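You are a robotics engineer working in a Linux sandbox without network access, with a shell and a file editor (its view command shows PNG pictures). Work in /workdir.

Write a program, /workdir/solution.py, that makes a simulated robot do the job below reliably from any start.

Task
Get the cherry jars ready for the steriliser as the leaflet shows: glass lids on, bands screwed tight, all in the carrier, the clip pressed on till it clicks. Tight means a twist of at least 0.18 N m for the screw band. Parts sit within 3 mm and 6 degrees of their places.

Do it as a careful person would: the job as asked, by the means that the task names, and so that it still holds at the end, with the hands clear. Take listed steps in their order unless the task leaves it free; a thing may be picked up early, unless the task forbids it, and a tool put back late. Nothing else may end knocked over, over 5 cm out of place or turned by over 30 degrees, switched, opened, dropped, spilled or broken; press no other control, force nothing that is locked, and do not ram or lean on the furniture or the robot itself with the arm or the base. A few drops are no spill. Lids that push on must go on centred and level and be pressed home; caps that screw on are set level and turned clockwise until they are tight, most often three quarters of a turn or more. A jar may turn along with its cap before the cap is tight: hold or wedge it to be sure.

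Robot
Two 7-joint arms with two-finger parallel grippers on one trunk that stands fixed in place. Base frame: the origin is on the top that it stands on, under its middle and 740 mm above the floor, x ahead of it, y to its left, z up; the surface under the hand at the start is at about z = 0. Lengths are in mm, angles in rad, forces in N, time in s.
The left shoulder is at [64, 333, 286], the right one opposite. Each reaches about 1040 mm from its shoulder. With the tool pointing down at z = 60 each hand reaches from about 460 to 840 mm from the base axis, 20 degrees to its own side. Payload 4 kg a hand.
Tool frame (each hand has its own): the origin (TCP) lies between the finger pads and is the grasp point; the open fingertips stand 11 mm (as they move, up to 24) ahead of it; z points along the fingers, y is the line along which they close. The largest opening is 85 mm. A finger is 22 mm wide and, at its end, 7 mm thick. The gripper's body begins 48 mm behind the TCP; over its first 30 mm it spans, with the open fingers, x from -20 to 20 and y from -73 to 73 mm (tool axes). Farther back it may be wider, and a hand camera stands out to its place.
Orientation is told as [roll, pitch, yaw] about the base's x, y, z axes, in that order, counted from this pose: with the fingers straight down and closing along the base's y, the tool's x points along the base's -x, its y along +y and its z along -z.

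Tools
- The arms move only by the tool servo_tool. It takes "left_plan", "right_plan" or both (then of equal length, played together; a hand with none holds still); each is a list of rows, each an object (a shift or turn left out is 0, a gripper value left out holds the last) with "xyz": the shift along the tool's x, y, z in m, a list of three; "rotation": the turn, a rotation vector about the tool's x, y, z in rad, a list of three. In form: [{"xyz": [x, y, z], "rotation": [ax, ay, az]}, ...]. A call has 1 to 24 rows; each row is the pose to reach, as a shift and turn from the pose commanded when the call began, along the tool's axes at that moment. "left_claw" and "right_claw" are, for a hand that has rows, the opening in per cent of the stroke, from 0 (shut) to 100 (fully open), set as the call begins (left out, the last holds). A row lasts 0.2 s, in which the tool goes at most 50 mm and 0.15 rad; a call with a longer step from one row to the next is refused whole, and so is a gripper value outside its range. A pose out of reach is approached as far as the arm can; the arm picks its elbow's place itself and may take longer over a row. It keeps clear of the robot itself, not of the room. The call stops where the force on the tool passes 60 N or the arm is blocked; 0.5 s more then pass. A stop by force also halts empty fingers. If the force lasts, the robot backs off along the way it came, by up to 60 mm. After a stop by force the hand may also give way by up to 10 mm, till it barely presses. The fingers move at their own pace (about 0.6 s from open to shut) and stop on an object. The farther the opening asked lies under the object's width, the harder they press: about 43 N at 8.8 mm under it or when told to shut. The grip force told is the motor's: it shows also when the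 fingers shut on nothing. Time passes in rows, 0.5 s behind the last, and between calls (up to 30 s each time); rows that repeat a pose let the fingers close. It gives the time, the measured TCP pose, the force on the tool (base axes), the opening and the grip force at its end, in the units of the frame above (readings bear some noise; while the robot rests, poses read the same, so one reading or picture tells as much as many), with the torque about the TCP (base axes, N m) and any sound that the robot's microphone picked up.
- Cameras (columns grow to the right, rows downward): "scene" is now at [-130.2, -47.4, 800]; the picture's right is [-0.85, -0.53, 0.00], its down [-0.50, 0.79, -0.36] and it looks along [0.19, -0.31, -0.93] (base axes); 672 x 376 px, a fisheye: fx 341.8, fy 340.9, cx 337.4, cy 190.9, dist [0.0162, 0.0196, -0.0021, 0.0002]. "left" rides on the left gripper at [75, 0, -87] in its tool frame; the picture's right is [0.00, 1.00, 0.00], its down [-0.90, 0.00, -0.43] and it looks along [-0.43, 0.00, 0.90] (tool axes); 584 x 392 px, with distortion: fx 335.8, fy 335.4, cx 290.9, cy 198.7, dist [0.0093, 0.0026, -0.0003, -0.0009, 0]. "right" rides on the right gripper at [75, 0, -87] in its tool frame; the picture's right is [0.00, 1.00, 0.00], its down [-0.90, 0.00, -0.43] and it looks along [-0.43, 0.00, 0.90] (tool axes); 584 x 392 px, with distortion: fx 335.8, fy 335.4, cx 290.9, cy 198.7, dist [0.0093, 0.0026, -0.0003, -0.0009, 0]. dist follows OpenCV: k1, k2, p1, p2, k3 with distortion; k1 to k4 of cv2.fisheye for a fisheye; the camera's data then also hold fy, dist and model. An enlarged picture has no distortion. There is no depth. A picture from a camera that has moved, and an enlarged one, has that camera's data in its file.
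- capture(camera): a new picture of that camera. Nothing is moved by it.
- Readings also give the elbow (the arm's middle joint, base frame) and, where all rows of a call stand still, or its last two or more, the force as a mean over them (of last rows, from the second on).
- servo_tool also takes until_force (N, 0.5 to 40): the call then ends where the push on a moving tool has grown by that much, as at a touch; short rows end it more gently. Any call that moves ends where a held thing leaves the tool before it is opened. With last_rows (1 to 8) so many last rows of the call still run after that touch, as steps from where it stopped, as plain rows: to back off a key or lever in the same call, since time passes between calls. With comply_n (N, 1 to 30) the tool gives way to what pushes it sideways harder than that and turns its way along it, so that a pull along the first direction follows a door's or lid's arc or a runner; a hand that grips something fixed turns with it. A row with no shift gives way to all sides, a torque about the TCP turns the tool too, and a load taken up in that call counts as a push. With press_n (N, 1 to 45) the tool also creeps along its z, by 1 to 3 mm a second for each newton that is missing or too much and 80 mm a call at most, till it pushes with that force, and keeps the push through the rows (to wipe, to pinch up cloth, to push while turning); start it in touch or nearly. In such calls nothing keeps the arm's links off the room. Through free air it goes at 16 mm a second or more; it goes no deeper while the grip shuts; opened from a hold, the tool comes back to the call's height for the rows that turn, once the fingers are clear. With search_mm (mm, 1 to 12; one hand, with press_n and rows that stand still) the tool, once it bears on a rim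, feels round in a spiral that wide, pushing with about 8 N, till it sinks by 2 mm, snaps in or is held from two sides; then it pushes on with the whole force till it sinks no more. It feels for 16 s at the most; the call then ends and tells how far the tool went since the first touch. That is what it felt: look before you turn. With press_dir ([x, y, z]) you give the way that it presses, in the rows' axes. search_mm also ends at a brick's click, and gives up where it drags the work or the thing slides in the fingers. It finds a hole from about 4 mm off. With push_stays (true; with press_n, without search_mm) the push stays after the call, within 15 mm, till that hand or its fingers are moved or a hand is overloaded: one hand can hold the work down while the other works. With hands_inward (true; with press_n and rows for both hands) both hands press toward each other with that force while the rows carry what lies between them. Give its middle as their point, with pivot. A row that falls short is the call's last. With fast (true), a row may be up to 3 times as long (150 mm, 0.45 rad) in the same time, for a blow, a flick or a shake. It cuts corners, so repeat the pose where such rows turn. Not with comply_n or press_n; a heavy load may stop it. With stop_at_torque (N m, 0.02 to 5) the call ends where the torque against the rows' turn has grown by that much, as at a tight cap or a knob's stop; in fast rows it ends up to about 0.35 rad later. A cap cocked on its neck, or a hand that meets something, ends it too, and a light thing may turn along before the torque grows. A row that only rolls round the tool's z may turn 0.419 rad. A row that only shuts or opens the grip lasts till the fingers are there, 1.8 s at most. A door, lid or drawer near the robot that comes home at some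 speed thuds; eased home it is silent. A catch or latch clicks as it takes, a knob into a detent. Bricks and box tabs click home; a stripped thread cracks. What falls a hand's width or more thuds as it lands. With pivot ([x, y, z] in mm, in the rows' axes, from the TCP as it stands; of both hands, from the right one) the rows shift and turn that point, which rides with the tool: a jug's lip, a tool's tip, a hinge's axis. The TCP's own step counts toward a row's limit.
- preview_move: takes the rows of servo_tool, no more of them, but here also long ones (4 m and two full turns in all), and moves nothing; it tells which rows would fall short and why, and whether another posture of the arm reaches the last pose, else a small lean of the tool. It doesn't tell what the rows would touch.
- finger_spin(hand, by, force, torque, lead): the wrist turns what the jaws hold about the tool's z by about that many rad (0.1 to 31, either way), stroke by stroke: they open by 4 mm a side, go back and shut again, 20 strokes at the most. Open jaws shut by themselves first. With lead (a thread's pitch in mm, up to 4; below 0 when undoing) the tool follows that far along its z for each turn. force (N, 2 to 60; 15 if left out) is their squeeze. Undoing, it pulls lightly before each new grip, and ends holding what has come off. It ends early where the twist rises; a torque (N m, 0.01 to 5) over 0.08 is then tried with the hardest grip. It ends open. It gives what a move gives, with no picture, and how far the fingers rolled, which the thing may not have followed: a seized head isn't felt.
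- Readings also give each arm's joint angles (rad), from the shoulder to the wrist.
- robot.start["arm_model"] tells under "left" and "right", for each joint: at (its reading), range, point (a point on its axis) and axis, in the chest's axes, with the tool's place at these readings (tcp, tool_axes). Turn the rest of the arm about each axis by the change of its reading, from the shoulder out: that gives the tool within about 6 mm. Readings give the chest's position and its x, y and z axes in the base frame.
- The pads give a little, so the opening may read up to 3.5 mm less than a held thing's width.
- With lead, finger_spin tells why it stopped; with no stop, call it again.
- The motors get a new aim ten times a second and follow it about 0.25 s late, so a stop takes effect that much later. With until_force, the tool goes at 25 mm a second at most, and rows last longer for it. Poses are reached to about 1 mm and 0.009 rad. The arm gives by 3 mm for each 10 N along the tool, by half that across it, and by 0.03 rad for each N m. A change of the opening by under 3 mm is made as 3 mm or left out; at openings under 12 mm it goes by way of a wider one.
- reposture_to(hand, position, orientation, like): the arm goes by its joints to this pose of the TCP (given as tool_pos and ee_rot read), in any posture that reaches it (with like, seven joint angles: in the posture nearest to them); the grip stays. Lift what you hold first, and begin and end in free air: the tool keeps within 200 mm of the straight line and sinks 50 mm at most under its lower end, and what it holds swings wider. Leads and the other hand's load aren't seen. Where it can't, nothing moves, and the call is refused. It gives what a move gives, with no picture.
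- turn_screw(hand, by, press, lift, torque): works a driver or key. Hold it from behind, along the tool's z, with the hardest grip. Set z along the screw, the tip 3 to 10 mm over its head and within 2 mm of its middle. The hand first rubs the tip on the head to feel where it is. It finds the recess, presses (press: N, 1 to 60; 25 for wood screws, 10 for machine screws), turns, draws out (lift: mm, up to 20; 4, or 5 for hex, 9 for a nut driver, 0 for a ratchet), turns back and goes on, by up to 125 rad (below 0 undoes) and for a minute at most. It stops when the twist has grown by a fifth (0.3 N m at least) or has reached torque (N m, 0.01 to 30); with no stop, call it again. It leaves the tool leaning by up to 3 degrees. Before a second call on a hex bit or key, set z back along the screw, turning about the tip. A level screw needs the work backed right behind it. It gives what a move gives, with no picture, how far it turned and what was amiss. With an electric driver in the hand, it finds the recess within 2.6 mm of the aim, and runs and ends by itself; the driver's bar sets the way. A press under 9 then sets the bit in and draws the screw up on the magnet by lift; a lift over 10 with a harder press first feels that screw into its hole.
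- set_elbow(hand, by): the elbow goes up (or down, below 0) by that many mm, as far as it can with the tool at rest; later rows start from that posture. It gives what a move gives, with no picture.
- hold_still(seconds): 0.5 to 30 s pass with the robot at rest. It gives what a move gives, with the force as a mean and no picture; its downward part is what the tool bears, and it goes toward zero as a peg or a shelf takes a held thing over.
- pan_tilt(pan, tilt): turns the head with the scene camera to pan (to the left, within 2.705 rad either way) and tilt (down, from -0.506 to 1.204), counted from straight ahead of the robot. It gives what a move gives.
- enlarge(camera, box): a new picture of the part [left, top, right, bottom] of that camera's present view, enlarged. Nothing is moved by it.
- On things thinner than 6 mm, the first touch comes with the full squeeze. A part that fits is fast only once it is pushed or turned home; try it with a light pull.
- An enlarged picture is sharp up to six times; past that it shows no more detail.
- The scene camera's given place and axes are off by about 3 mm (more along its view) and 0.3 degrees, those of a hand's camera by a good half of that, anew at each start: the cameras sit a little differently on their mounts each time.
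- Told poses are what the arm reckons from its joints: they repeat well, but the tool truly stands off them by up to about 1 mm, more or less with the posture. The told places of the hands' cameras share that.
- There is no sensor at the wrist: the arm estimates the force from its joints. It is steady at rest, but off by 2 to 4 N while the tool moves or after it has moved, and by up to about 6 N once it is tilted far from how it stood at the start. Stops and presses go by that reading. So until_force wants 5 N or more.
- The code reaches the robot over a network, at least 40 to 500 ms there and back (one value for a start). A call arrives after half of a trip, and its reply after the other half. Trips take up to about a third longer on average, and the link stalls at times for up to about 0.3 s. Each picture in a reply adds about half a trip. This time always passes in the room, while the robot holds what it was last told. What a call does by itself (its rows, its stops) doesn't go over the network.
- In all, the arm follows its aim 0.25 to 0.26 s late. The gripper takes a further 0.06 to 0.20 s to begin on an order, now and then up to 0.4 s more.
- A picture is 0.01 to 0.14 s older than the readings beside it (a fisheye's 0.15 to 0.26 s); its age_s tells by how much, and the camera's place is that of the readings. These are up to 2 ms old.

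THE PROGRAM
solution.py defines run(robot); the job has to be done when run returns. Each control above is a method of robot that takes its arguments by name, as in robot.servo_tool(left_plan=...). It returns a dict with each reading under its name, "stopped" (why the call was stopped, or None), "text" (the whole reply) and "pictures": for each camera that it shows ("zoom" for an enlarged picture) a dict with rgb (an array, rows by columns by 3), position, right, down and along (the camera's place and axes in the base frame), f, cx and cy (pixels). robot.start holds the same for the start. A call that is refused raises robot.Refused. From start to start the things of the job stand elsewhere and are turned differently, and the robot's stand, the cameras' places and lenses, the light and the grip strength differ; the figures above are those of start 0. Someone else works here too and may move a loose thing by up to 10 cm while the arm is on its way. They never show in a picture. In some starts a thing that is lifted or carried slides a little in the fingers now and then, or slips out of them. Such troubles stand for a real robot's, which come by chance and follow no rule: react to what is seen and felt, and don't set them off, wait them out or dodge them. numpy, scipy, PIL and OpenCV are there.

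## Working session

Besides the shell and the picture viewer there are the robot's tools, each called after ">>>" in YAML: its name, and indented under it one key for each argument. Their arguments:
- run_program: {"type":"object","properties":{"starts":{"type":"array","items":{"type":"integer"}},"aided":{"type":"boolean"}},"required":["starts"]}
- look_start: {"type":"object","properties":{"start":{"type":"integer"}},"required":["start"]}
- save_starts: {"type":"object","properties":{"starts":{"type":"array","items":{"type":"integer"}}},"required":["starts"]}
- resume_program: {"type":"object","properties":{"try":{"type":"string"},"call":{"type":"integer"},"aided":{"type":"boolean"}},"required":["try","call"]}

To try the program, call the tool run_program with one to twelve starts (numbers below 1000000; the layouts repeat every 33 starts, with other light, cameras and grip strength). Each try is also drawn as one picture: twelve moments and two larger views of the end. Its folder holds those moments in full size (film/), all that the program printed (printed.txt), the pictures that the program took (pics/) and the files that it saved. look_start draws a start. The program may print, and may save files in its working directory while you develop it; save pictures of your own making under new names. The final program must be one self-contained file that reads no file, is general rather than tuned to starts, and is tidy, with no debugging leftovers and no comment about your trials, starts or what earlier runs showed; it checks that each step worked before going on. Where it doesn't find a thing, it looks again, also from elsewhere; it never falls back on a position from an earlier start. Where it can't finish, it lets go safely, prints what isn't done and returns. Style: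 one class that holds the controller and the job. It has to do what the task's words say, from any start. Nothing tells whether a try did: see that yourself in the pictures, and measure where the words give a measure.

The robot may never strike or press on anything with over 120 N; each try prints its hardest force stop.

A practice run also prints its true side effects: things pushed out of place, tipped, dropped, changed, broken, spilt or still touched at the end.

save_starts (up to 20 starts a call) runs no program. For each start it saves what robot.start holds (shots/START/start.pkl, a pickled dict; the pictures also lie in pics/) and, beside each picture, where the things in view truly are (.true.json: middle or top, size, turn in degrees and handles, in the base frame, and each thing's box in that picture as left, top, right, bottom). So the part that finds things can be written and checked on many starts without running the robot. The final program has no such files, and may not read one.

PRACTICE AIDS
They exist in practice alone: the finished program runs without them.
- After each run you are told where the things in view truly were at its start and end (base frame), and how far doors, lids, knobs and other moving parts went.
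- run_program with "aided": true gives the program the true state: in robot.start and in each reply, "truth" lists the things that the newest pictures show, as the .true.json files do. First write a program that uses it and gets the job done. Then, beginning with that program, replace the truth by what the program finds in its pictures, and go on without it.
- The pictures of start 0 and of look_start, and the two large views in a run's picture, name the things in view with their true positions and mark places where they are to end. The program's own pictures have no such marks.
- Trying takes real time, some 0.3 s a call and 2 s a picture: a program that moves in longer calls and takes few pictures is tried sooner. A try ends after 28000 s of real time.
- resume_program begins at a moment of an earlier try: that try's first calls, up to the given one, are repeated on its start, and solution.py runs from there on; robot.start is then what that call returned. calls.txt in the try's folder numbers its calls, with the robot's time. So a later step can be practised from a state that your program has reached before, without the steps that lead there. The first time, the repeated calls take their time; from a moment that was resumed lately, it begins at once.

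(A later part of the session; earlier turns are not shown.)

>>> run_program:
  starts: [310,311,312,313,314,315,316,317,318,319,320,321]

```text
start 310: the program ran to its end; ended at 817 s after 449 calls; force stops 0; side effects: none; picture: runs/041_start310/film.png
truly, at the start (base frame, mm): jar carrier middle [234.0, -66.0, 57.0], turned -49.0 degrees; cherry jar middle [46.0, 126.0, 39.0], turned -15.0 degrees; glass lid middle [318.0, -324.0, 7.0], turned -137.0 degrees; cherry jar middle [-1.0, 198.0, 39.0], turned -147.0 degrees; glass lid middle [48.0, -161.0, 7.0], turned -131.0 degrees; cherry jar middle [138.0, 102.0, 39.0], turned -48.0 degrees; glass lid middle [345.0, -420.0, 7.0], turned 127.0 degrees; screw band middle [281.0, 102.0, 11.0], turned 82.0 degrees; screw band middle [421.0, -349.0, 11.0], turned -177.0 degrees; screw band middle [624.0, -112.0, 11.0], turned -44.0 degrees; spring clip middle [452.0, -202.0, 14.0], turned -33.0 degrees; jar leaflet middle [448.0, 169.0, 133.0], turned -42.0 degrees
truly, at the end (base frame, mm): jar carrier middle [235.0, -66.0, 57.0], turned -49.0 degrees; cherry jar middle [271.0, -35.0, 43.0], turned -169.0 degrees; glass lid middle [245.0, -115.0, 83.0], turned 117.0 degrees; cherry jar middle [190.0, -50.0, 43.0], turned 82.0 degrees; glass lid middle [191.0, -51.0, 83.0], turned 172.0 degrees; cherry jar middle [245.0, -114.0, 43.0], turned -171.0 degrees; glass lid middle [272.0, -35.0, 83.0], turned 93.0 degrees; screw band middle [190.0, -50.0, 81.0], turned 116.0 degrees; screw band middle [245.0, -114.0, 81.0], turned -42.0 degrees; screw band middle [271.0, -35.0, 81.0], turned 100.0 degrees; spring clip middle [235.0, -66.0, 107.0], turned -49.0 degrees; jar leaflet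 middle [448.0, 169.0, 133.0], turned -42.0 degrees

start 311: the program ran to its end; ended at 949 s after 431 calls; force stops 0; side effects: none; picture: runs/041_start311/film.png
truly, at the start (base frame, mm): jar carrier middle [347.0, -74.0, 57.0], turned -100.0 degrees; cherry jar middle [284.0, 159.0, 39.0], turned 107.0 degrees; glass lid middle [164.0, -20.0, 7.0], turned -171.0 degrees; cherry jar middle [390.0, 298.0, 39.0], turned 78.0 degrees; glass lid middle [520.0, -366.0, 7.0], turned 57.0 degrees; cherry jar middle [367.0, 121.0, 39.0], turned -164.0 degrees; glass lid middle [418.0, -381.0, 7.0], turned -169.0 degrees; screw band middle [42.0, -98.0, 11.0], turned 75.0 degrees; screw band middle [276.0, -235.0, 11.0], turned 166.0 degrees; screw band middle [326.0, -329.0, 11.0], turned -23.0 degrees; spring clip middle [450.0, -261.0, 14.0], turned -93.0 degrees; jar leaflet middle [629.0, -42.0, 133.0], turned -92.0 degrees
truly, at the end (base frame, mm): jar carrier middle [347.0, -75.0, 57.0], turned -100.0 degrees; cherry jar middle [396.0, -84.0, 43.0], turned -10.0 degrees; glass lid middle [332.0, -30.0, 83.0], turned 127.0 degrees; cherry jar middle [315.0, -111.0, 43.0], turned -59.0 degrees; glass lid middle [315.0, -110.0, 83.0], turned 42.0 degrees; cherry jar middle [332.0, -30.0, 43.0], turned 87.0 degrees; glass lid middle [395.0, -84.0, 83.0], turned 148.0 degrees; screw band middle [332.0, -30.0, 81.0], turned -167.0 degrees; screw band middle [396.0, -84.0, 81.0], turned -99.0 degrees; screw band middle [315.0, -111.0, 81.0], turned 50.0 degrees; spring clip middle [347.0, -75.0, 107.0], turned -41.0 degrees; jar leaflet middle [629.0, -42.0, 133.0], turned -92.0 degrees; knurled nut middle [251.0, 600.0, 6.0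], turned -93.0 degrees

start 312: the program ran to its end; ended at 1110 s after 530 calls; force stops 0; side effects: none; picture: runs/041_start312/film.png
truly, at the start (base frame, mm): jar carrier middle [339.0, -148.0, 57.0], turned 179.0 degrees; cherry jar middle [245.0, 93.0, 39.0], turned -168.0 degrees; glass lid middle [438.0, -511.0, 7.0], turned 156.0 degrees; cherry jar middle [152.0, -76.0, 39.0], turned -138.0 degrees; glass lid middle [277.0, -432.0, 7.0], turned -90.0 degrees; cherry jar middle [171.0, 29.0, 39.0], turned -78.0 degrees; glass lid middle [671.0, -218.0, 7.0], turned -91.0 degrees; screw band middle [209.0, -316.0, 11.0], turned 130.0 degrees; screw band middle [397.0, -403.0, 11.0], turned -144.0 degrees; screw band middle [520.0, -411.0, 11.0], turned -136.0 degrees; spring clip middle [531.0, -242.0, 14.0], turned -33.0 degrees; jar leaflet middle [516.0, 78.0, 133.0], turned -47.0 degrees
truly, at the end (base frame, mm): jar carrier middle [339.0, -148.0, 57.0], turned 179.0 degrees; cherry jar middle [299.0, -125.0, 43.0], turned 97.0 degrees; glass lid middle [340.0, -198.0, 83.0], turned 112.0 degrees; cherry jar middle [340.0, -197.0, 43.0], turned 149.0 degrees; glass lid middle [299.0, -125.0, 83.0], turned -118.0 degrees; cherry jar middle [382.0, -124.0, 43.0], turned -148.0 degrees; glass lid middle [381.0, -125.0, 83.0], turned -147.0 degrees; screw band middle [340.0, -197.0, 81.0], turned -120.0 degrees; screw band middle [382.0, -124.0, 81.0], turned -16.0 degrees; screw band middle [299.0, -125.0, 81.0], turned -3.0 degrees; spring clip middle [339.0, -148.0, 107.0], turned -1.0 degrees; jar leaflet middle [516.0, 78.0, 133.0], turned -47.0 degrees; grinder leaflet middle [-20.0, 635.0, 133.0], turned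 -46.0 degrees

start 313: the program ran to its end; ended at 897 s after 435 calls; force stops 0; side effects: none; picture: runs/041_start313/film.png
truly, at the start (base frame, mm): jar carrier middle [276.0, 61.0, 57.0], turned 98.0 degrees; cherry jar middle [443.0, 331.0, 39.0], turned -89.0 degrees; glass lid middle [172.0, -122.0, 7.0], turned 107.0 degrees; cherry jar middle [470.0, 167.0, 39.0], turned -63.0 degrees; glass lid middle [315.0, -317.0, 7.0], turned 79.0 degrees; cherry jar middle [270.0, 236.0, 39.0], turned -13.0 degrees; glass lid middle [529.0, -206.0, 7.0], turned 113.0 degrees; screw band middle [500.0, 70.0, 11.0], turned 111.0 degrees; screw band middle [316.0, -160.0, 11.0], turned 83.0 degrees; screw band middle [207.0, -294.0, 11.0], turned -73.0 degrees; spring clip middle [497.0, -89.0, 14.0], turned -80.0 degrees; jar leaflet middle [650.0, 119.0, 133.0], turned -82.0 degrees
truly, at the end (base frame, mm): jar carrier middle [276.0, 61.0, 57.0], turned 98.0 degrees; cherry jar middle [229.0, 55.0, 43.0], turned 132.0 degrees; glass lid middle [305.0, 22.0, 83.0], turned 43.0 degrees; cherry jar middle [305.0, 22.0, 43.0], turned -142.0 degrees; glass lid middle [293.0, 105.0, 83.0], turned 59.0 degrees; cherry jar middle [293.0, 105.0, 43.0], turned -100.0 degrees; glass lid middle [229.0, 55.0, 83.0], turned 79.0 degrees; screw band middle [229.0, 55.0, 81.0], turned -144.0 degrees; screw band middle [305.0, 22.0, 81.0], turned -169.0 degrees; screw band middle [293.0, 105.0, 81.0], turned 42.0 degrees; spring clip middle [276.0, 61.0, 107.0], turned -23.0 degrees; jar leaflet middle [650.0, 119.0, 133.0], turned -82.0 degrees; knurled nut middle [155.0, 698.0, 6.0], turned -82.0 degrees; scrap dish middle [241.0, 579.0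, 11.0], turned -82.0 degrees

start 314: the program ran to its end; ended at 1139 s after 523 calls; force stops 0; side effects: none; picture: runs/041_start314/film.png
truly, at the start (base frame, mm): jar carrier middle [192.0, -15.0, 57.0], turned 167.0 degrees; cherry jar middle [461.0, 247.0, 39.0], turned -42.0 degrees; glass lid middle [444.0, -314.0, 7.0], turned -136.0 degrees; cherry jar middle [379.0, 116.0, 39.0], turned -45.0 degrees; glass lid middle [307.0, -272.0, 7.0], turned -20.0 degrees; cherry jar middle [347.0, -6.0, 39.0], turned -96.0 degrees; glass lid middle [452.0, -189.0, 7.0], turned -56.0 degrees; screw band middle [107.0, -205.0, 11.0], turned -127.0 degrees; screw band middle [315.0, -160.0, 11.0], turned -141.0 degrees; screw band middle [250.0, -391.0, 11.0], turned -129.0 degrees; spring clip middle [445.0, -58.0, 14.0], turned -114.0 degrees; jar leaflet middle [643.0, -129.0, 133.0], turned -102.0 degrees
truly, at the end (base frame, mm): jar carrier middle [192.0, -15.0, 57.0], turned 167.0 degrees; cherry jar middle [181.0, -60.0, 43.0], turned 173.0 degrees; glass lid middle [239.0, 1.0, 83.0], turned -172.0 degrees; cherry jar middle [158.0, 19.0, 43.0], turned -139.0 degrees; glass lid middle [182.0, -60.0, 83.0], turned -104.0 degrees; cherry jar middle [239.0, 0.0, 43.0], turned 161.0 degrees; glass lid middle [158.0, 19.0, 83.0], turned -153.0 degrees; screw band middle [158.0, 19.0, 81.0], turned -28.0 degrees; screw band middle [181.0, -60.0, 81.0], turned -27.0 degrees; screw band middle [239.0, 0.0, 81.0], turned 46.0 degrees; spring clip middle [192.0, -15.0, 107.0], turned -133.0 degrees

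start 315: the program ran to its end; ended at 1007 s after 447 calls; force stops 0; side effects: none; picture: runs/041_start315/film.png
truly, at the start (base frame, mm): jar carrier middle [349.0, -91.0, 57.0], turned -39.0 degrees; cherry jar middle [342.0, 131.0, 39.0], turned -128.0 degrees; glass lid middle [298.0, -471.0, 7.0], turned -60.0 degrees; cherry jar middle [232.0, 165.0, 39.0], turned 153.0 degrees; glass lid middle [405.0, -269.0, 7.0], turned -7.0 degrees; cherry jar middle [467.0, 187.0, 39.0], turned 96.0 degrees; glass lid middle [324.0, -314.0, 7.0], turned -68.0 degrees; screw band middle [224.0, -368.0, 11.0], turned -76.0 degrees; screw band middle [402.0, -438.0, 11.0], turned -25.0 degrees; screw band middle [494.0, -416.0, 11.0], turned -143.0 degrees; spring clip middle [503.0, -270.0, 14.0], turned -86.0 degrees; jar leaflet middle [658.0, -56.0, 133.0], turned -85.0 degrees
truly, at the end (base frame, mm): jar carrier middle [350.0, -91.0, 57.0], turned -39.0 degrees; cherry jar middle [382.0, -54.0, 43.0], turned 42.0 degrees; glass lid middle [305.0, -82.0, 83.0], turned -166.0 degrees; cherry jar middle [304.0, -83.0, 43.0], turned -46.0 degrees; glass lid middle [382.0, -54.0, 83.0], turned -141.0 degrees; cherry jar middle [367.0, -137.0, 43.0], turned -107.0 degrees; glass lid middle [367.0, -136.0, 83.0], turned 175.0 degrees; screw band middle [367.0, -137.0, 81.0], turned -70.0 degrees; screw band middle [382.0, -54.0, 81.0], turned 20.0 degrees; screw band middle [304.0, -83.0, 81.0], turned -88.0 degrees; spring clip middle [350.0, -91.0, 107.0], turned -40.0 degrees; jar leaflet middle [658.0, -56.0, 133.0], turned -85.0 degrees; domed lid middle [342.0, 570.0, 18.0], turned -86.0 degrees

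start 316: the program ran to its end; ended at 1835 s after 767 calls; force stops 0; side effects: none; picture: runs/041_start316/film.png
truly, at the start (base frame, mm): jar carrier middle [148.0, 176.0, 57.0], turned 125.0 degrees; cherry jar middle [130.0, -20.0, 39.0], turned 120.0 degrees; glass lid middle [165.0, -155.0, 7.0], turned 40.0 degrees; cherry jar middle [-118.0, 294.0, 39.0], turned -154.0 degrees; glass lid middle [86.0, -164.0, 7.0], turned 128.0 degrees; cherry jar middle [-89.0, 391.0, 39.0], turned 133.0 degrees; glass lid middle [149.0, -275.0, 7.0], turned 152.0 degrees; screw band middle [307.0, -141.0, 11.0], turned 3.0 degrees; screw band middle [264.0, 21.0, 11.0], turned -118.0 degrees; screw band middle [286.0, -259.0, 11.0], turned -73.0 degrees; spring clip middle [409.0, -74.0, 14.0], turned -79.0 degrees; jar leaflet middle [356.0, 243.0, 133.0], turned -58.0 degrees
truly, at the end (base frame, mm): jar carrier middle [148.0, 177.0, 57.0], turned 125.0 degrees; cherry jar middle [192.0, 158.0, 43.0], turned 28.0 degrees; glass lid middle [192.0, 158.0, 83.0], turned -69.0 degrees; cherry jar middle [144.0, 224.0, 43.0], turned 152.0 degrees; glass lid middle [108.0, 151.0, 83.0], turned 174.0 degrees; cherry jar middle [108.0, 150.0, 43.0], turned -10.0 degrees; glass lid middle [145.0, 223.0, 83.0], turned 66.0 degrees; screw band middle [108.0, 150.0, 88.0], turned 40.0 degrees; screw band middle [192.0, 158.0, 81.0], turned -20.0 degrees; screw band middle [144.0, 224.0, 88.0], turned -157.0 degrees; spring clip middle [409.0, -74.0, 14.0], turned -79.0 degrees; jar leaflet middle [356.0, 243.0, 133.0], turned -58.0 degrees
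Not finished: a band could not be screwed tight. Left to do: 1 clip(s) to put in place, 3 band(s) to tighten, the clip to press on.

start 317: the program ran to its end; ended at 829 s after 431 calls; force stops 0; side effects: none; picture: runs/041_start317/film.png
truly, at the start (base frame, mm): jar carrier middle [246.0, -37.0, 57.0], turned -60.0 degrees; cherry jar middle [401.0, 146.0, 39.0], turned 15.0 degrees; glass lid middle [272.0, -363.0, 7.0], turned -140.0 degrees; cherry jar middle [316.0, 159.0, 39.0], turned -53.0 degrees; glass lid middle [156.0, -295.0, 7.0], turned -157.0 degrees; cherry jar middle [218.0, 138.0, 39.0], turned 40.0 degrees; glass lid middle [296.0, -229.0, 7.0], turned -98.0 degrees; screw band middle [427.0, -83.0, 11.0], turned 170.0 degrees; screw band middle [542.0, -369.0, 11.0], turned 34.0 degrees; screw band middle [426.0, -375.0, 11.0], turned -139.0 degrees; spring clip middle [435.0, -263.0, 14.0], turned -4.0 degrees; jar leaflet middle [588.0, 32.0, 133.0], turned -87.0 degrees
truly, at the end (base frame, mm): jar carrier middle [247.0, -36.0, 57.0], turned -60.0 degrees; cherry jar middle [246.0, -83.0, 43.0], turned -73.0 degrees; glass lid middle [206.0, -12.0, 83.0], turned 147.0 degrees; cherry jar middle [205.0, -11.0, 43.0], turned -140.0 degrees; glass lid middle [289.0, -11.0, 83.0], turned 136.0 degrees; cherry jar middle [289.0, -11.0, 43.0], turned -56.0 degrees; glass lid middle [246.0, -83.0, 83.0], turned 174.0 degrees; screw band middle [205.0, -11.0, 81.0], turned -122.0 degrees; screw band middle [289.0, -11.0, 81.0], turned -177.0 degrees; screw band middle [246.0, -83.0, 81.0], turned -26.0 degrees; spring clip middle [247.0, -36.0, 107.0], turned 60.0 degrees; jar leaflet middle [588.0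, 32.0, 133.0], turned -87.0 degrees; domed lid middle [349.0, 601.0, 18.0], turned -87.0 degrees

start 318: the program ran to its end; ended at 1075 s after 563 calls; force stops 0; side effects: none; picture: runs/041_start318/film.png
truly, at the start (base frame, mm): jar carrier middle [366.0, 85.0, 57.0], turned 175.0 degrees; cherry jar middle [185.0, 44.0, 39.0], turned -7.0 degrees; glass lid middle [290.0, -112.0, 7.0], turned -149.0 degrees; cherry jar middle [191.0, 302.0, 39.0], turned -6.0 degrees; glass lid middle [260.0, -390.0, 7.0], turned -72.0 degrees; cherry jar middle [405.0, 307.0, 39.0], turned 162.0 degrees; glass lid middle [313.0, -222.0, 7.0], turned -27.0 degrees; screw band middle [545.0, -309.0, 11.0], turned 137.0 degrees; screw band middle [226.0, -301.0, 11.0], turned 37.0 degrees; screw band middle [388.0, -305.0, 11.0], turned 103.0 degrees; spring clip middle [454.0, -183.0, 14.0], turned -172.0 degrees; jar leaflet middle [665.0, 45.0, 133.0], turned -86.0 degrees
truly, at the end (base frame, mm): jar carrier middle [366.0, 86.0, 57.0], turned 175.0 degrees; cherry jar middle [363.0, 39.0, 43.0], turned -107.0 degrees; glass lid middle [363.0, 39.0, 83.0], turned 141.0 degrees; cherry jar middle [327.0, 112.0, 43.0], turned 87.0 degrees; glass lid middle [409.0, 107.0, 83.0], turned -78.0 degrees; cherry jar middle [409.0, 107.0, 43.0], turned 37.0 degrees; glass lid middle [327.0, 111.0, 83.0], turned -82.0 degrees; screw band middle [409.0, 107.0, 81.0], turned -92.0 degrees; screw band middle [327.0, 112.0, 81.0], turned 159.0 degrees; screw band middle [363.0, 39.0, 81.0], turned -128.0 degrees; spring clip middle [366.0, 86.0, 107.0], turned -125.0 degrees; jar leaflet middle [665.0, 45.0, 133.0], turned -86.0 degrees

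start 319: the program ran to its end; ended at 1266 s after 615 calls; force stops 0; side effects: none; picture: runs/041_start319/film.png
truly, at the start (base frame, mm): jar carrier middle [325.0, 140.0, 57.0], turned -87.0 degrees; cherry jar middle [100.0, 181.0, 39.0], turned 82.0 degrees; glass lid middle [283.0, -4.0, 7.0], turned -101.0 degrees; cherry jar middle [364.0, 297.0, 39.0], turned -41.0 degrees; glass lid middle [306.0, -141.0, 7.0], turned 139.0 degrees; cherry jar middle [390.0, 434.0, 39.0], turned -77.0 degrees; glass lid middle [141.0, -201.0, 7.0], turned 16.0 degrees; screw band middle [89.0, 27.0, 11.0], turned -164.0 degrees; screw band middle [464.0, 140.0, 11.0], turned 99.0 degrees; screw band middle [444.0, -264.0, 11.0], turned -142.0 degrees; spring clip middle [434.0, -76.0, 14.0], turned 27.0 degrees; jar leaflet middle [615.0, 153.0, 133.0], turned -83.0 degrees
truly, at the end (base frame, mm): jar carrier middle [326.0, 140.0, 57.0], turned -87.0 degrees; cherry jar middle [305.0, 98.0, 43.0], turned -24.0 degrees; glass lid middle [305.0, 97.0, 83.0], turned -162.0 degrees; cherry jar middle [301.0, 180.0, 43.0], turned -154.0 degrees; glass lid middle [374.0, 142.0, 83.0], turned 81.0 degrees; cherry jar middle [375.0, 142.0, 43.0], turned -47.0 degrees; glass lid middle [301.0, 180.0, 83.0], turned -22.0 degrees; screw band middle [305.0, 98.0, 81.0], turned -29.0 degrees; screw band middle [375.0, 142.0, 81.0], turned 151.0 degrees; screw band middle [301.0, 180.0, 81.0], turned -15.0 degrees; spring clip middle [326.0, 140.0, 107.0], turned 31.0 degrees; jar leaflet middle [615.0, 153.0, 133.0], turned -83.0 degrees

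start 320: the program ran to its end; ended at 993 s after 463 calls; force stops 0; side effects: none; picture: runs/041_start320/film.png
truly, at the start (base frame, mm): jar carrier middle [374.0, -25.0, 57.0], turned -70.0 degrees; cherry jar middle [220.0, 166.0, 39.0], turned 2.0 degrees; glass lid middle [192.0, 29.0, 7.0], turned -72.0 degrees; cherry jar middle [320.0, 328.0, 39.0], turned -34.0 degrees; glass lid middle [251.0, -382.0, 7.0], turned -34.0 degrees; cherry jar middle [328.0, 173.0, 39.0], turned 143.0 degrees; glass lid middle [341.0, -258.0, 7.0], turned 7.0 degrees; screw band middle [149.0, -182.0, 11.0], turned 53.0 degrees; screw band middle [221.0, -283.0, 11.0], turned -171.0 degrees; screw band middle [432.0, -254.0, 11.0], turned -155.0 degrees; spring clip middle [568.0, -267.0, 14.0], turned -102.0 degrees; jar leaflet middle [603.0, 34.0, 133.0], turned -88.0 degrees
truly, at the end (base frame, mm): jar carrier middle [374.0, -25.0, 57.0], turned -70.0 degrees; cherry jar middle [418.0, -9.0, 43.0], turned -102.0 degrees; glass lid middle [337.0, 6.0, 83.0], turned 147.0 degrees; cherry jar middle [365.0, -72.0, 43.0], turned -161.0 degrees; glass lid middle [417.0, -9.0, 83.0], turned -33.0 degrees; cherry jar middle [337.0, 5.0, 43.0], turned 16.0 degrees; glass lid middle [365.0, -71.0, 83.0], turned -44.0 degrees; screw band middle [337.0, 5.0, 81.0], turned 144.0 degrees; screw band middle [418.0, -9.0, 81.0], turned -54.0 degrees; screw band middle [365.0, -72.0, 81.0], turned -34.0 degrees; spring clip middle [374.0, -25.0, 107.0], turned -70.0 degrees; jar leaflet middle [603.0, 34.0, 133.0], turned -88.0 degrees; knurled nut middle [252.0, 633.0, 6.0], turned -90.0 degrees; domed lid middle [392.0, 643.0, 18.0], turned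 -90.0 degrees

start 321: the program ran to its end; ended at 932 s after 439 calls; force stops 0; side effects: none; picture: runs/041_start321/film.png
truly, at the start (base frame, mm): jar carrier middle [271.0, -65.0, 57.0], turned 146.0 degrees; cherry jar middle [511.0, -7.0, 39.0], turned -128.0 degrees; glass lid middle [246.0, -424.0, 7.0], turned -78.0 degrees; cherry jar middle [197.0, 118.0, 39.0], turned -168.0 degrees; glass lid middle [95.0, -139.0, 7.0], turned 95.0 degrees; cherry jar middle [559.0, 117.0, 39.0], turned 34.0 degrees; glass lid middle [164.0, -357.0, 7.0], turned 86.0 degrees; screw band middle [473.0, -101.0, 11.0], turned -74.0 degrees; screw band middle [261.0, -535.0, 11.0], turned -86.0 degrees; screw band middle [391.0, -442.0, 11.0], turned 70.0 degrees; spring clip middle [321.0, -283.0, 14.0], turned 39.0 degrees; jar leaflet middle [649.0, -179.0, 133.0], turned -98.0 degrees
truly, at the end (base frame, mm): jar carrier middle [271.0, -65.0, 57.0], turned 147.0 degrees; cherry jar middle [318.0, -67.0, 43.0], turned 124.0 degrees; glass lid middle [248.0, -22.0, 83.0], turned -159.0 degrees; cherry jar middle [249.0, -22.0, 43.0], turned 83.0 degrees; glass lid middle [245.0, -104.0, 83.0], turned 23.0 degrees; cherry jar middle [245.0, -104.0, 43.0], turned -58.0 degrees; glass lid middle [318.0, -66.0, 83.0], turned -36.0 degrees; screw band middle [318.0, -67.0, 81.0], turned 3.0 degrees; screw band middle [249.0, -22.0, 81.0], turned 86.0 degrees; screw band middle [245.0, -104.0, 81.0], turned -146.0 degrees; spring clip middle [271.0, -65.0, 107.0], turned 27.0 degrees; jar leaflet middle [649.0, -179.0, 133.0], turned -98.0 degrees
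```

```bash
cd /workdir; cp -r src bak/src_run041; wc -l runs/041_start316/calls.txt; head -3 runs/041_start316/calls.txt | cut -c1-250; grep -n "press_n" runs/041_start316/calls.txt | cut -c1-80; ls runs/041_start316/pics | tr '\n' ' ' | cut -c1-1500
```

```text
767 runs/041_start316/calls.txt
1 4.5 s reposture_to
2 9.0 s reposture_to
3 10.0 s servo_tool
000_left.json 000_left.png 000_right.json 000_right.png 000_scene.json 000_scene.png 005_left.json 005_left.png 009_right.json 009_right.png 010_left.json 010_left.png 011_right.json 011_right.png 013_scene.json 013_scene.png 015_scene.json 015_scene.png 017_scene.json 017_scene.png 024_right.json 024_right.png 031_right.json 031_right.png 038_right.json 038_right.png 047_right.json 047_right.png 054_right.json 054_right.png 061_right.json 061_right.png 069_left.json 069_left.png 070_right.json 070_right.png 072_scene.json 072_scene.png 074_scene.json 074_scene.png 076_scene.json 076_scene.png 078_right.json 078_right.png 081_scene.json 081_scene.png 083_scene.json 083_scene.png 085_scene.json 085_scene.png 089_left.json 089_left.png 091_scene.json 091_scene.png 093_scene.json 093_scene.png 095_scene.json 095_scene.png 099_right.json 099_right.png 101_scene.json 101_scene.png 103_scene.json 103_scene.png 105_scene.json 105_scene.png 109_left.json 109_left.png 111_scene.json 111_scene.png 113_scene.json 113_scene.png 115_scene.json 115_scene.png 119_right.json 119_right.png 121_scene.json 121_scene.png 123_scene.json 123_scene.png 125_scene.json 125_scene.png 129_left.json 129_left.png 131_scene.json 131_scene.png 133_scene.json 133_scene.png 135_scene.json 135_scene.png 158_left.json 158_left.png 166_left.json 166_left.png 172_left.json 172_left.png 182_right.json 182_right.png 188_right.json 188_right.png 194_right.json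 194_right.png 203_left.json 203_left.png 208_left.json 
```

View /workdir/runs/041_start316/film.png

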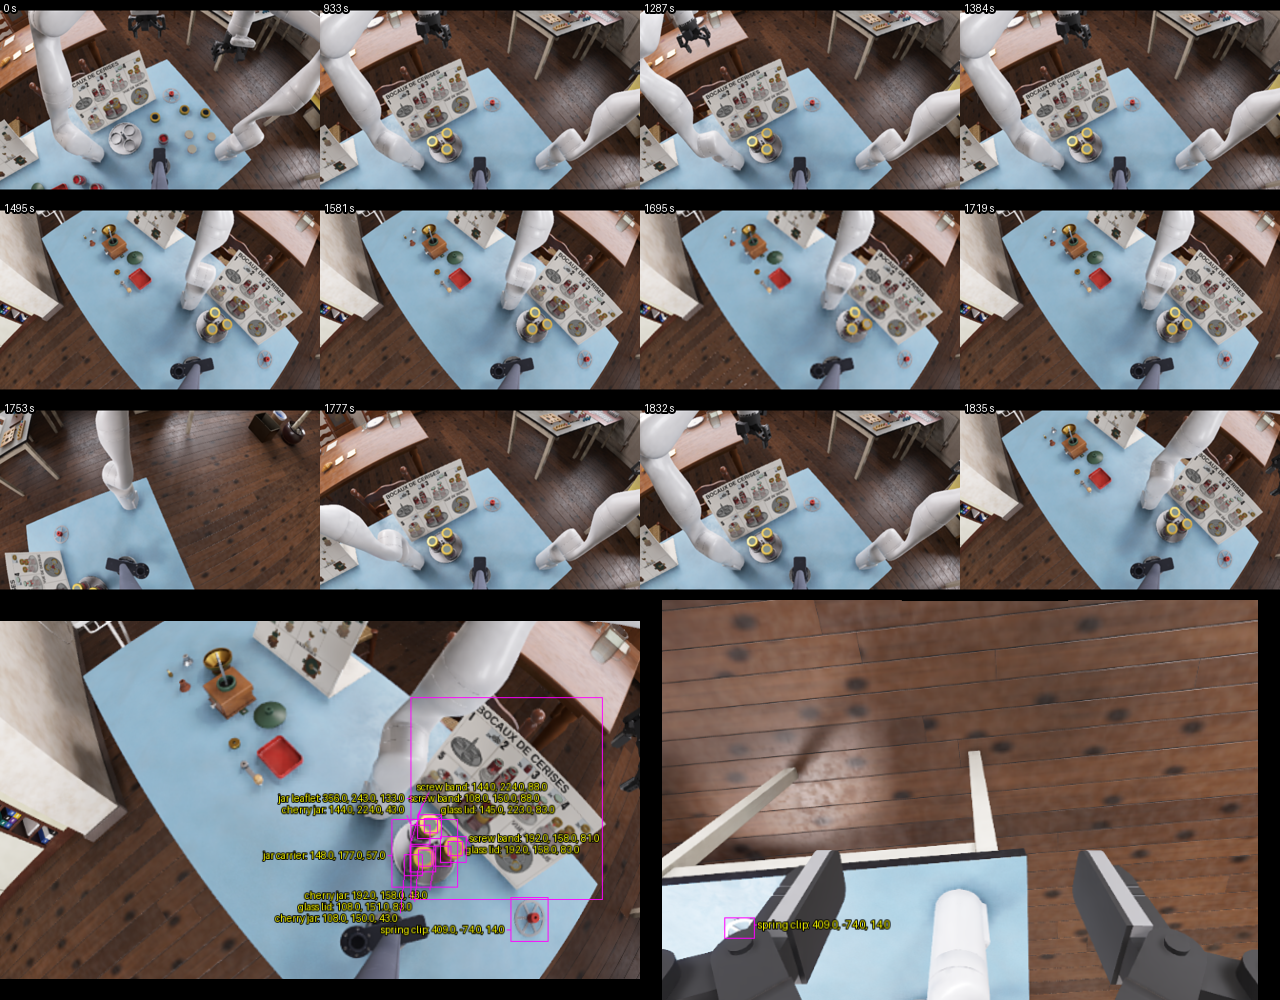

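```bash
cd /workdir && awk '{printf "%s:%s:%s ", $1,int($2),substr($4,1,4) substr($5,1,1)}' runs/041_start316/calls.txt | tr ' ' '\n' | sed -n '130,160p;300,400p' | tr '\n' ' '; echo; ls runs/041_start316/pics/*.png | sed 's#.*/##; s/.png//' | tr '\n' ' '; cat runs/041_start316/pics/010_left.json; grep TABLE runs/036_start217/log.txt runs/037_start250/log.txt | sed -E 's/\[\(.*\)\]//' | cut -c1-200
```

```text
130:348:prev 131:350:repo 132:350:prev 133:351:repo 134:351:prev 135:353:serv 136:353:capt 137:354:serv 138:358:serv 139:360:serv 140:366:serv 141:371:serv 142:373:serv 143:373:capt 144:374:prev 145:375:serv 146:381:serv 147:382:serv 148:383:serv 149:384:capt 150:385:serv 151:391:repo 152:394:repo 153:396:repo 154:400:repo 155:404:repo 156:405:prev 157:406:serv 158:406:capt 159:408:serv 160:412:serv 300:716:serv 301:718:serv 302:721:serv 303:723:serv 304:724:serv 305:728:serv 306:729:serv 307:733:serv 308:735:serv 309:736:serv 310:738:serv 311:739:serv 312:740:serv 313:742:serv 314:743:serv 315:744:serv 316:746:serv 317:750:repo 318:754:repo 319:758:repo 320:762:repo 321:764:repo 322:764:prev 323:765:capt 324:766:serv 325:767:serv 326:769:serv 327:770:serv 328:772:serv 329:773:serv 330:775:repo 331:779:repo 332:783:repo 333:787:repo 334:787:capt 335:789:serv 336:793:repo 337:797:repo 338:798:serv 339:798:capt 340:799:capt 341:802:pan_ 342:803:capt 343:805:pan_ 344:805:capt 345:808:pan_ 346:808:capt 347:813:repo 348:813:capt 349:816:pan_ 350:817:capt 351:819:pan_ 352:820:capt 353:822:pan_ 354:822:capt 355:828:repo 356:831:repo 357:832:capt 358:835:pan_ 359:835:capt 360:838:pan_ 361:838:capt 362:841:pan_ 363:841:capt 364:849:repo 365:851:repo 366:852:capt 367:855:pan_ 368:855:capt 369:858:pan_ 370:858:capt 371:861:pan_ 372:861:capt 373:870:repo 374:873:repo 375:873:capt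 376:876:pan_ 377:877:capt 378:879:pan_ 379:879:capt 380:882:pan_ 381:882:capt 382:893:repo 383:898:repo 384:898:capt 385:902:pan_ 386:902:capt 387:904:pan_ 388:905:capt 389:907:pan_ 390:907:capt 391:921:repo 392:926:repo 393:927:capt 394:930:pan_ 395:930:capt 396:933:pan_ 397:933:capt 398:935:pan_ 399:936:capt 400:953:repo 
000_left 000_right 000_scene 005_left 009_right 010_left 011_right 013_scene 015_scene 017_scene 024_right 031_right 038_right 047_right 054_right 061_right 069_left 070_right 072_scene 074_scene 076_scene 078_right 081_scene 083_scene 085_scene 089_left 091_scene 093_scene 095_scene 099_right 101_scene 103_scene 105_scene 109_left 111_scene 113_scene 115_scene 119_right 121_scene 123_scene 125_scene 129_left 131_scene 133_scene 135_scene 158_left 166_left 172_left 182_right 188_right 194_right 203_left 208_left 215_left 219_left 225_left 231_left 235_left 241_left 247_left 255_right 260_right 266_right 271_right 276_right 282_right 287_right 292_right 298_right 301_right 359_right 370_right 375_left 376_right 378_scene 380_scene 382_scene 384_right 386_scene 388_scene 390_scene 393_left 395_scene 397_scene 399_scene 402_right 404_scene 406_scene 408_scene 411_left 413_scene 415_scene 417_scene 420_right 422_scene 424_scene 426_scene 429_left 431_scene 433_scene 435_scene 440_right 452_right 463_right 468_left 469_right 471_scene 473_scene 475_scene 477_right 479_scene 481_scene 483_scene 486_left 488_scene 490_scene 492_scene 495_right 497_scene 499_scene 501_scene 504_left 506_scene 508_scene 510_scene 513_right 515_scene 517_scene 519_scene 522_left 524_scene 526_scene 528_scene 533_right 544_right 556_right 561_left 562_right 564_scene 566_scene 568_scene 570_right 572_scene 574_scene 576_scene 579_left 581_scene 583_scene 585_scene 588_right 590_scene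 592_scene 594_scene 597_left 599_scene 601_scene 603_scene 606_right 608_scene 610_scene 612_scene 615_left 617_scene 619_scene 621_scene 626_right 637_right 648_right 654_left 655_right 657_scene 659_scene 661_scene 663_right 665_scene 667_scene 669_scene 672_left 674_scene 676_scene 678_scene 681_right 683_scene 685_scene 687_scene 690_left 692_scene 694_scene 696_scene 699_right 701_scene 703_scene 705_scene 708_left 710_scene 712_scene 714_scene 719_right 730_right 741_right 747_left 748_right 750_scene 752_scene 754_scene 756_right 758_scene 760_scene 762_scene 765_left 767_scene 769_scene 771_scene 774_right 776_scene 778_scene 780_scene 783_left 785_scene 787_scene 789_scene 792_right 794_scene 796_scene 798_scene 801_left 803_scene 805_scene 807_scene {"position": [267.8, 757.5, 517.4], "right": [0.8984, -0.4391, 0.0007], "down": [-0.3964, -0.8103, 0.4316], "along": [-0.1889, -0.3881, -0.9021], "f": 335.8, "cx": 290.9, "cy": 198.7, "fy": 335.4, "dist": [0.0093, 0.0026, -0.0003, -0.0009, 0], "model": "radial", "age_s": 0.052}runs/036_start217/log.txt:TABLE 5 5s car [148.38 181.97  -0.41]  [[-132.13, 900.36, 0.54, 230.0], [287.04, 182.29, 0.58, 205.0]] 28
runs/036_start217/log.txt:TABLE 5 5s car [148.09 176.56  -0.42]  [[-127.86, 899.7, 0.56, 230.0], [281.56, 190.65, 0.58, 215.0]] 36
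runs/036_start217/log.txt:TABLE 9 8s car [148.09 176.56  -0.42]  [[-127.86, 899.7, 0.56, 230.0], [281.56, 190.65, 0.58, 215.0]] 34
runs/036_start217/log.txt:TABLE 13 13s car [148.09 176.56  -0.42]  [[-127.86, 899.7, 0.56, 230.0], [281.56, 190.65, 0.58, 215.0]] 33
runs/036_start217/log.txt:TABLE 17 17s car [148.09 176.56  -0.42]  [[-126.11, 894.93, 0.57, 230.0], [284.57, 186.13, 0.59, 215.0]] 33
runs/036_start217/log.txt:TABLE 21 20s car [148.09 176.56  -0.42]  [[-126.11, 894.93, 0.57, 230.0], [284.57, 186.13, 0.59, 215.0]] 31
runs/036_start217/log.txt:TABLE 25 24s car [148.09 176.56  -0.42]  [[-126.11, 894.93, 0.57, 230.0], [281.77, 190.28, 0.59, 210.0]] 32
runs/036_start217/log.txt:TABLE 29 28s car [148.09 176.56  -0.42]  [[-126.11, 894.93, 0.57, 230.0], [281.77, 190.28, 0.59, 210.0]] 32
runs/036_start217/log.txt:TABLE 5 2s car [148.49 177.82  -0.42]  [[-127.86, 899.7, 0.56, 230.0], [281.56, 190.65, 0.58, 215.0]] 29
runs/036_start217/log.txt:TABLE 9 4s car [148.49 177.82  -0.42]  [[-127.86, 899.7, 0.56, 230.0], [278.82, 194.83, 0.58, 210.0]] 29
runs/036_start217/log.txt:TABLE 13 5s car [148.49 177.82  -0.42]  [[-127.86, 899.7, 0.56, 230.0], [278.82, 194.83, 0.58, 210.0]] 27
runs/036_start217/log.txt:TABLE 17 7s car [148.49 177.82  -0.42]  [[-126.11, 894.93, 0.57, 230.0], [280.09, 193.0, 0.57, 210.0]] 29
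runs/036_start217/log.txt:TABLE 21 8s car [148.49 177.82  -0.42]  [[-126.11, 894.93, 0.57, 230.0], [280.09, 193.0, 0.57, 210.0]] 27
runs/036_start217/log.txt:TABLE 25 10s car [148.49 177.82  -0.42]  [[-126.11, 894.93, 0.57, 230.0], [280.09, 193.0, 0.57, 210.0]] 28
runs/036_start217/log.txt:TABLE 29 11s car [148.49 177.82  -0.42]  [[-126.11, 894.93, 0.57, 230.0], [280.09, 193.0, 0.57, 210.0]] 28
runs/037_start250/log.txt:TABLE 5 5s car [150.97 179.87  -0.4 ]  [[-122.69, 897.04, 0.53, 235.0], [278.85, 195.56, 0.55, 220.0]] 37
runs/037_start250/log.txt:TABLE 5 5s car [147.94 176.    -0.43]  [[-123.49, 895.7, 0.56, 235.0], [280.37, 192.92, 0.56, 215.0]] 38
runs/037_start250/log.txt:TABLE 9 9s car [147.94 176.    -0.43]  [[-123.49, 895.7, 0.56, 235.0], [279.04, 195.86, 0.54, 215.0]] 38
runs/037_start250/log.txt:TABLE 13 14s car [147.94 176.    -0.43]  [[-123.49, 895.7, 0.56, 235.0], [279.04, 195.86, 0.54, 215.0]] 38
runs/037_start250/log.txt:TABLE 17 17s car [147.94 176.    -0.43]  [[-121.96, 900.51, 0.55, 230.0], [281.26, 191.61, 0.55, 215.0]] 37
runs/037_start250/log.txt:TABLE 21 23s car [147.94 176.    -0.43]  [[-121.96, 900.51, 0.55, 230.0], [281.26, 191.61, 0.55, 215.0]] 33
runs/037_start250/log.txt:TABLE 25 27s car [147.94 176.    -0.43]  [[-121.96, 900.51, 0.55, 230.0], [278.63, 195.87, 0.55, 210.0]] 33
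runs/037_start250/log.txt:TABLE 29 31s car [147.94 176.    -0.43]  [[-121.96, 900.51, 0.55, 230.0], [278.63, 195.87, 0.55, 210.0]] 34
runs/037_start250/log.txt:TABLE 5 5s car [147.94 176.    -0.43]  [[-123.58, 904.9, 0.55, 235.0], [278.85, 195.56, 0.55, 220.0]] 36
runs/037_start250/log.txt:TABLE 5 5s car [147.94 176.    -0.43]  [[-123.49, 895.7, 0.56, 235.0], [280.37, 192.92, 0.56, 215.0]] 36
runs/037_start250/log.txt:TABLE 9 9s car [147.94 176.    -0.43]  [[-123.49, 895.7, 0.56, 235.0], [280.37, 192.92, 0.56, 215.0]] 36
runs/037_start250/log.txt:TABLE 13 13s car [147.94 176.    -0.43]  [[-124.16, 901.49, 0.53, 240.0], [279.08, 195.23, 0.55, 220.0]] 37
runs/037_start250/log.txt:TABLE 17 16s car [147.94 176.    -0.43]  [[-124.16, 901.49, 0.53, 240.0], [279.08, 195.23, 0.55, 220.0]] 37
runs/037_start250/log.txt:TABLE 21 22s car [147.94 176.    -0.43]  [[-124.16, 901.49, 0.53, 240.0], [279.08, 195.23, 0.55, 220.0]] 34
runs/037_start250/log.txt:TABLE 25 27s car [147.94 176.    -0.43]  [[-122.72, 895.4, 0.57, 230.0], [279.37, 194.81, 0.55, 220.0]] 32
runs/037_start250/log.txt:TABLE 29 32s car [147.94 176.    -0.43]  [[-122.72, 895.4, 0.57, 230.0], [279.37, 194.81, 0.55, 220.0]] 31
runs/037_start250/log.txt:TABLE 5 5s car [147.94 176.    -0.43]  [[-123.09, 896.98, 0.53, 235.0], [278.76, 195.68, 0.55, 220.0]] 35
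runs/037_start250/log.txt:TABLE 9 9s car [147.94 176.    -0.43]  [[-121.36, 900.59, 0.55, 230.0], [278.76, 195.68, 0.55, 220.0]] 36
runs/037_start250/log.txt:TABLE 13 13s car [147.94 176.    -0.43]  [[-123.34, 895.31, 0.57, 230.0], [279.24, 195.0, 0.55, 220.0]] 37
runs/037_start250/log.txt:TABLE 17 17s car [147.94 176.    -0.43]  [[-123.34, 895.31, 0.57, 230.0], [279.24, 195.0, 0.55, 220.0]] 36
runs/037_start250/log.txt:TABLE 21 22s car [147.94 176.    -0.43]  [[-123.34, 895.31, 0.57, 230.0], [279.24, 195.0, 0.55, 220.0]] 33
runs/037_start250/log.txt:TABLE 25 27s car [147.94 176.    -0.43]  [[-123.34, 895.31, 0.57, 230.0], [279.24, 195.0, 0.55, 220.0]] 34
runs/037_start250/log.txt:TABLE 29 31s car [147.94 176.    -0.43]  [[-123.34, 895.31, 0.57, 230.0], [279.24, 195.0, 0.55, 220.0]] 33
runs/037_start250/log.txt:TABLE 5 5s car [147.94 176.    -0.43]  [[-123.49, 895.7, 0.56, 235.0], [280.37, 192.92, 0.56, 215.0]] 36
runs/037_start250/log.txt:TABLE 5 5s car [147.94 176.    -0.43]  [[-125.23, 901.34, 0.53, 240.0], [278.85, 195.56, 0.55, 220.0]] 36
runs/037_start250/log.txt:TABLE 5 3s car [150.61 171.36  -0.43]  [[-123.49, 895.7, 0.56, 235.0], [280.37, 192.92, 0.56, 215.0]] 34
runs/037_start250/log.txt:TABLE 5 2s car [149.34 177.9   -0.43]  [[-124.06, 895.21, 0.57, 230.0], [279.08, 195.23, 0.55, 220.0]] 32
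runs/037_start250/log.txt:TABLE 9 4s car [149.34 177.9   -0.43]  [[-126.69, 905.8, 0.53, 235.0], [279.08, 195.23, 0.55, 220.0]] 33
runs/037_start250/log.txt:TABLE 13 6s car [149.34 177.9   -0.43]  [[-123.49, 895.7, 0.56, 235.0], [280.37, 192.92, 0.56, 215.0]] 36
runs/037_start250/log.txt:TABLE 17 8s car [149.34 177.9   -0.43]  [[-123.34, 895.31, 0.57, 230.0], [279.24, 195.0, 0.55, 220.0]] 36
runs/037_start250/log.txt:TABLE 21 9s car [149.34 177.9   -0.43]  [[-123.34, 895.31, 0.57, 230.0], [279.24, 195.0, 0.55, 220.0]] 35
runs/037_start250/log.txt:TABLE 25 12s car [149.34 177.9   -0.43]  [[-123.34, 895.31, 0.57, 230.0], [279.24, 195.0, 0.55, 220.0]] 34
runs/037_start250/log.txt:TABLE 29 14s car [149.34 177.9   -0.43]  [[-123.34, 895.31, 0.57, 230.0], [279.24, 195.0, 0.55, 220.0]] 31
```

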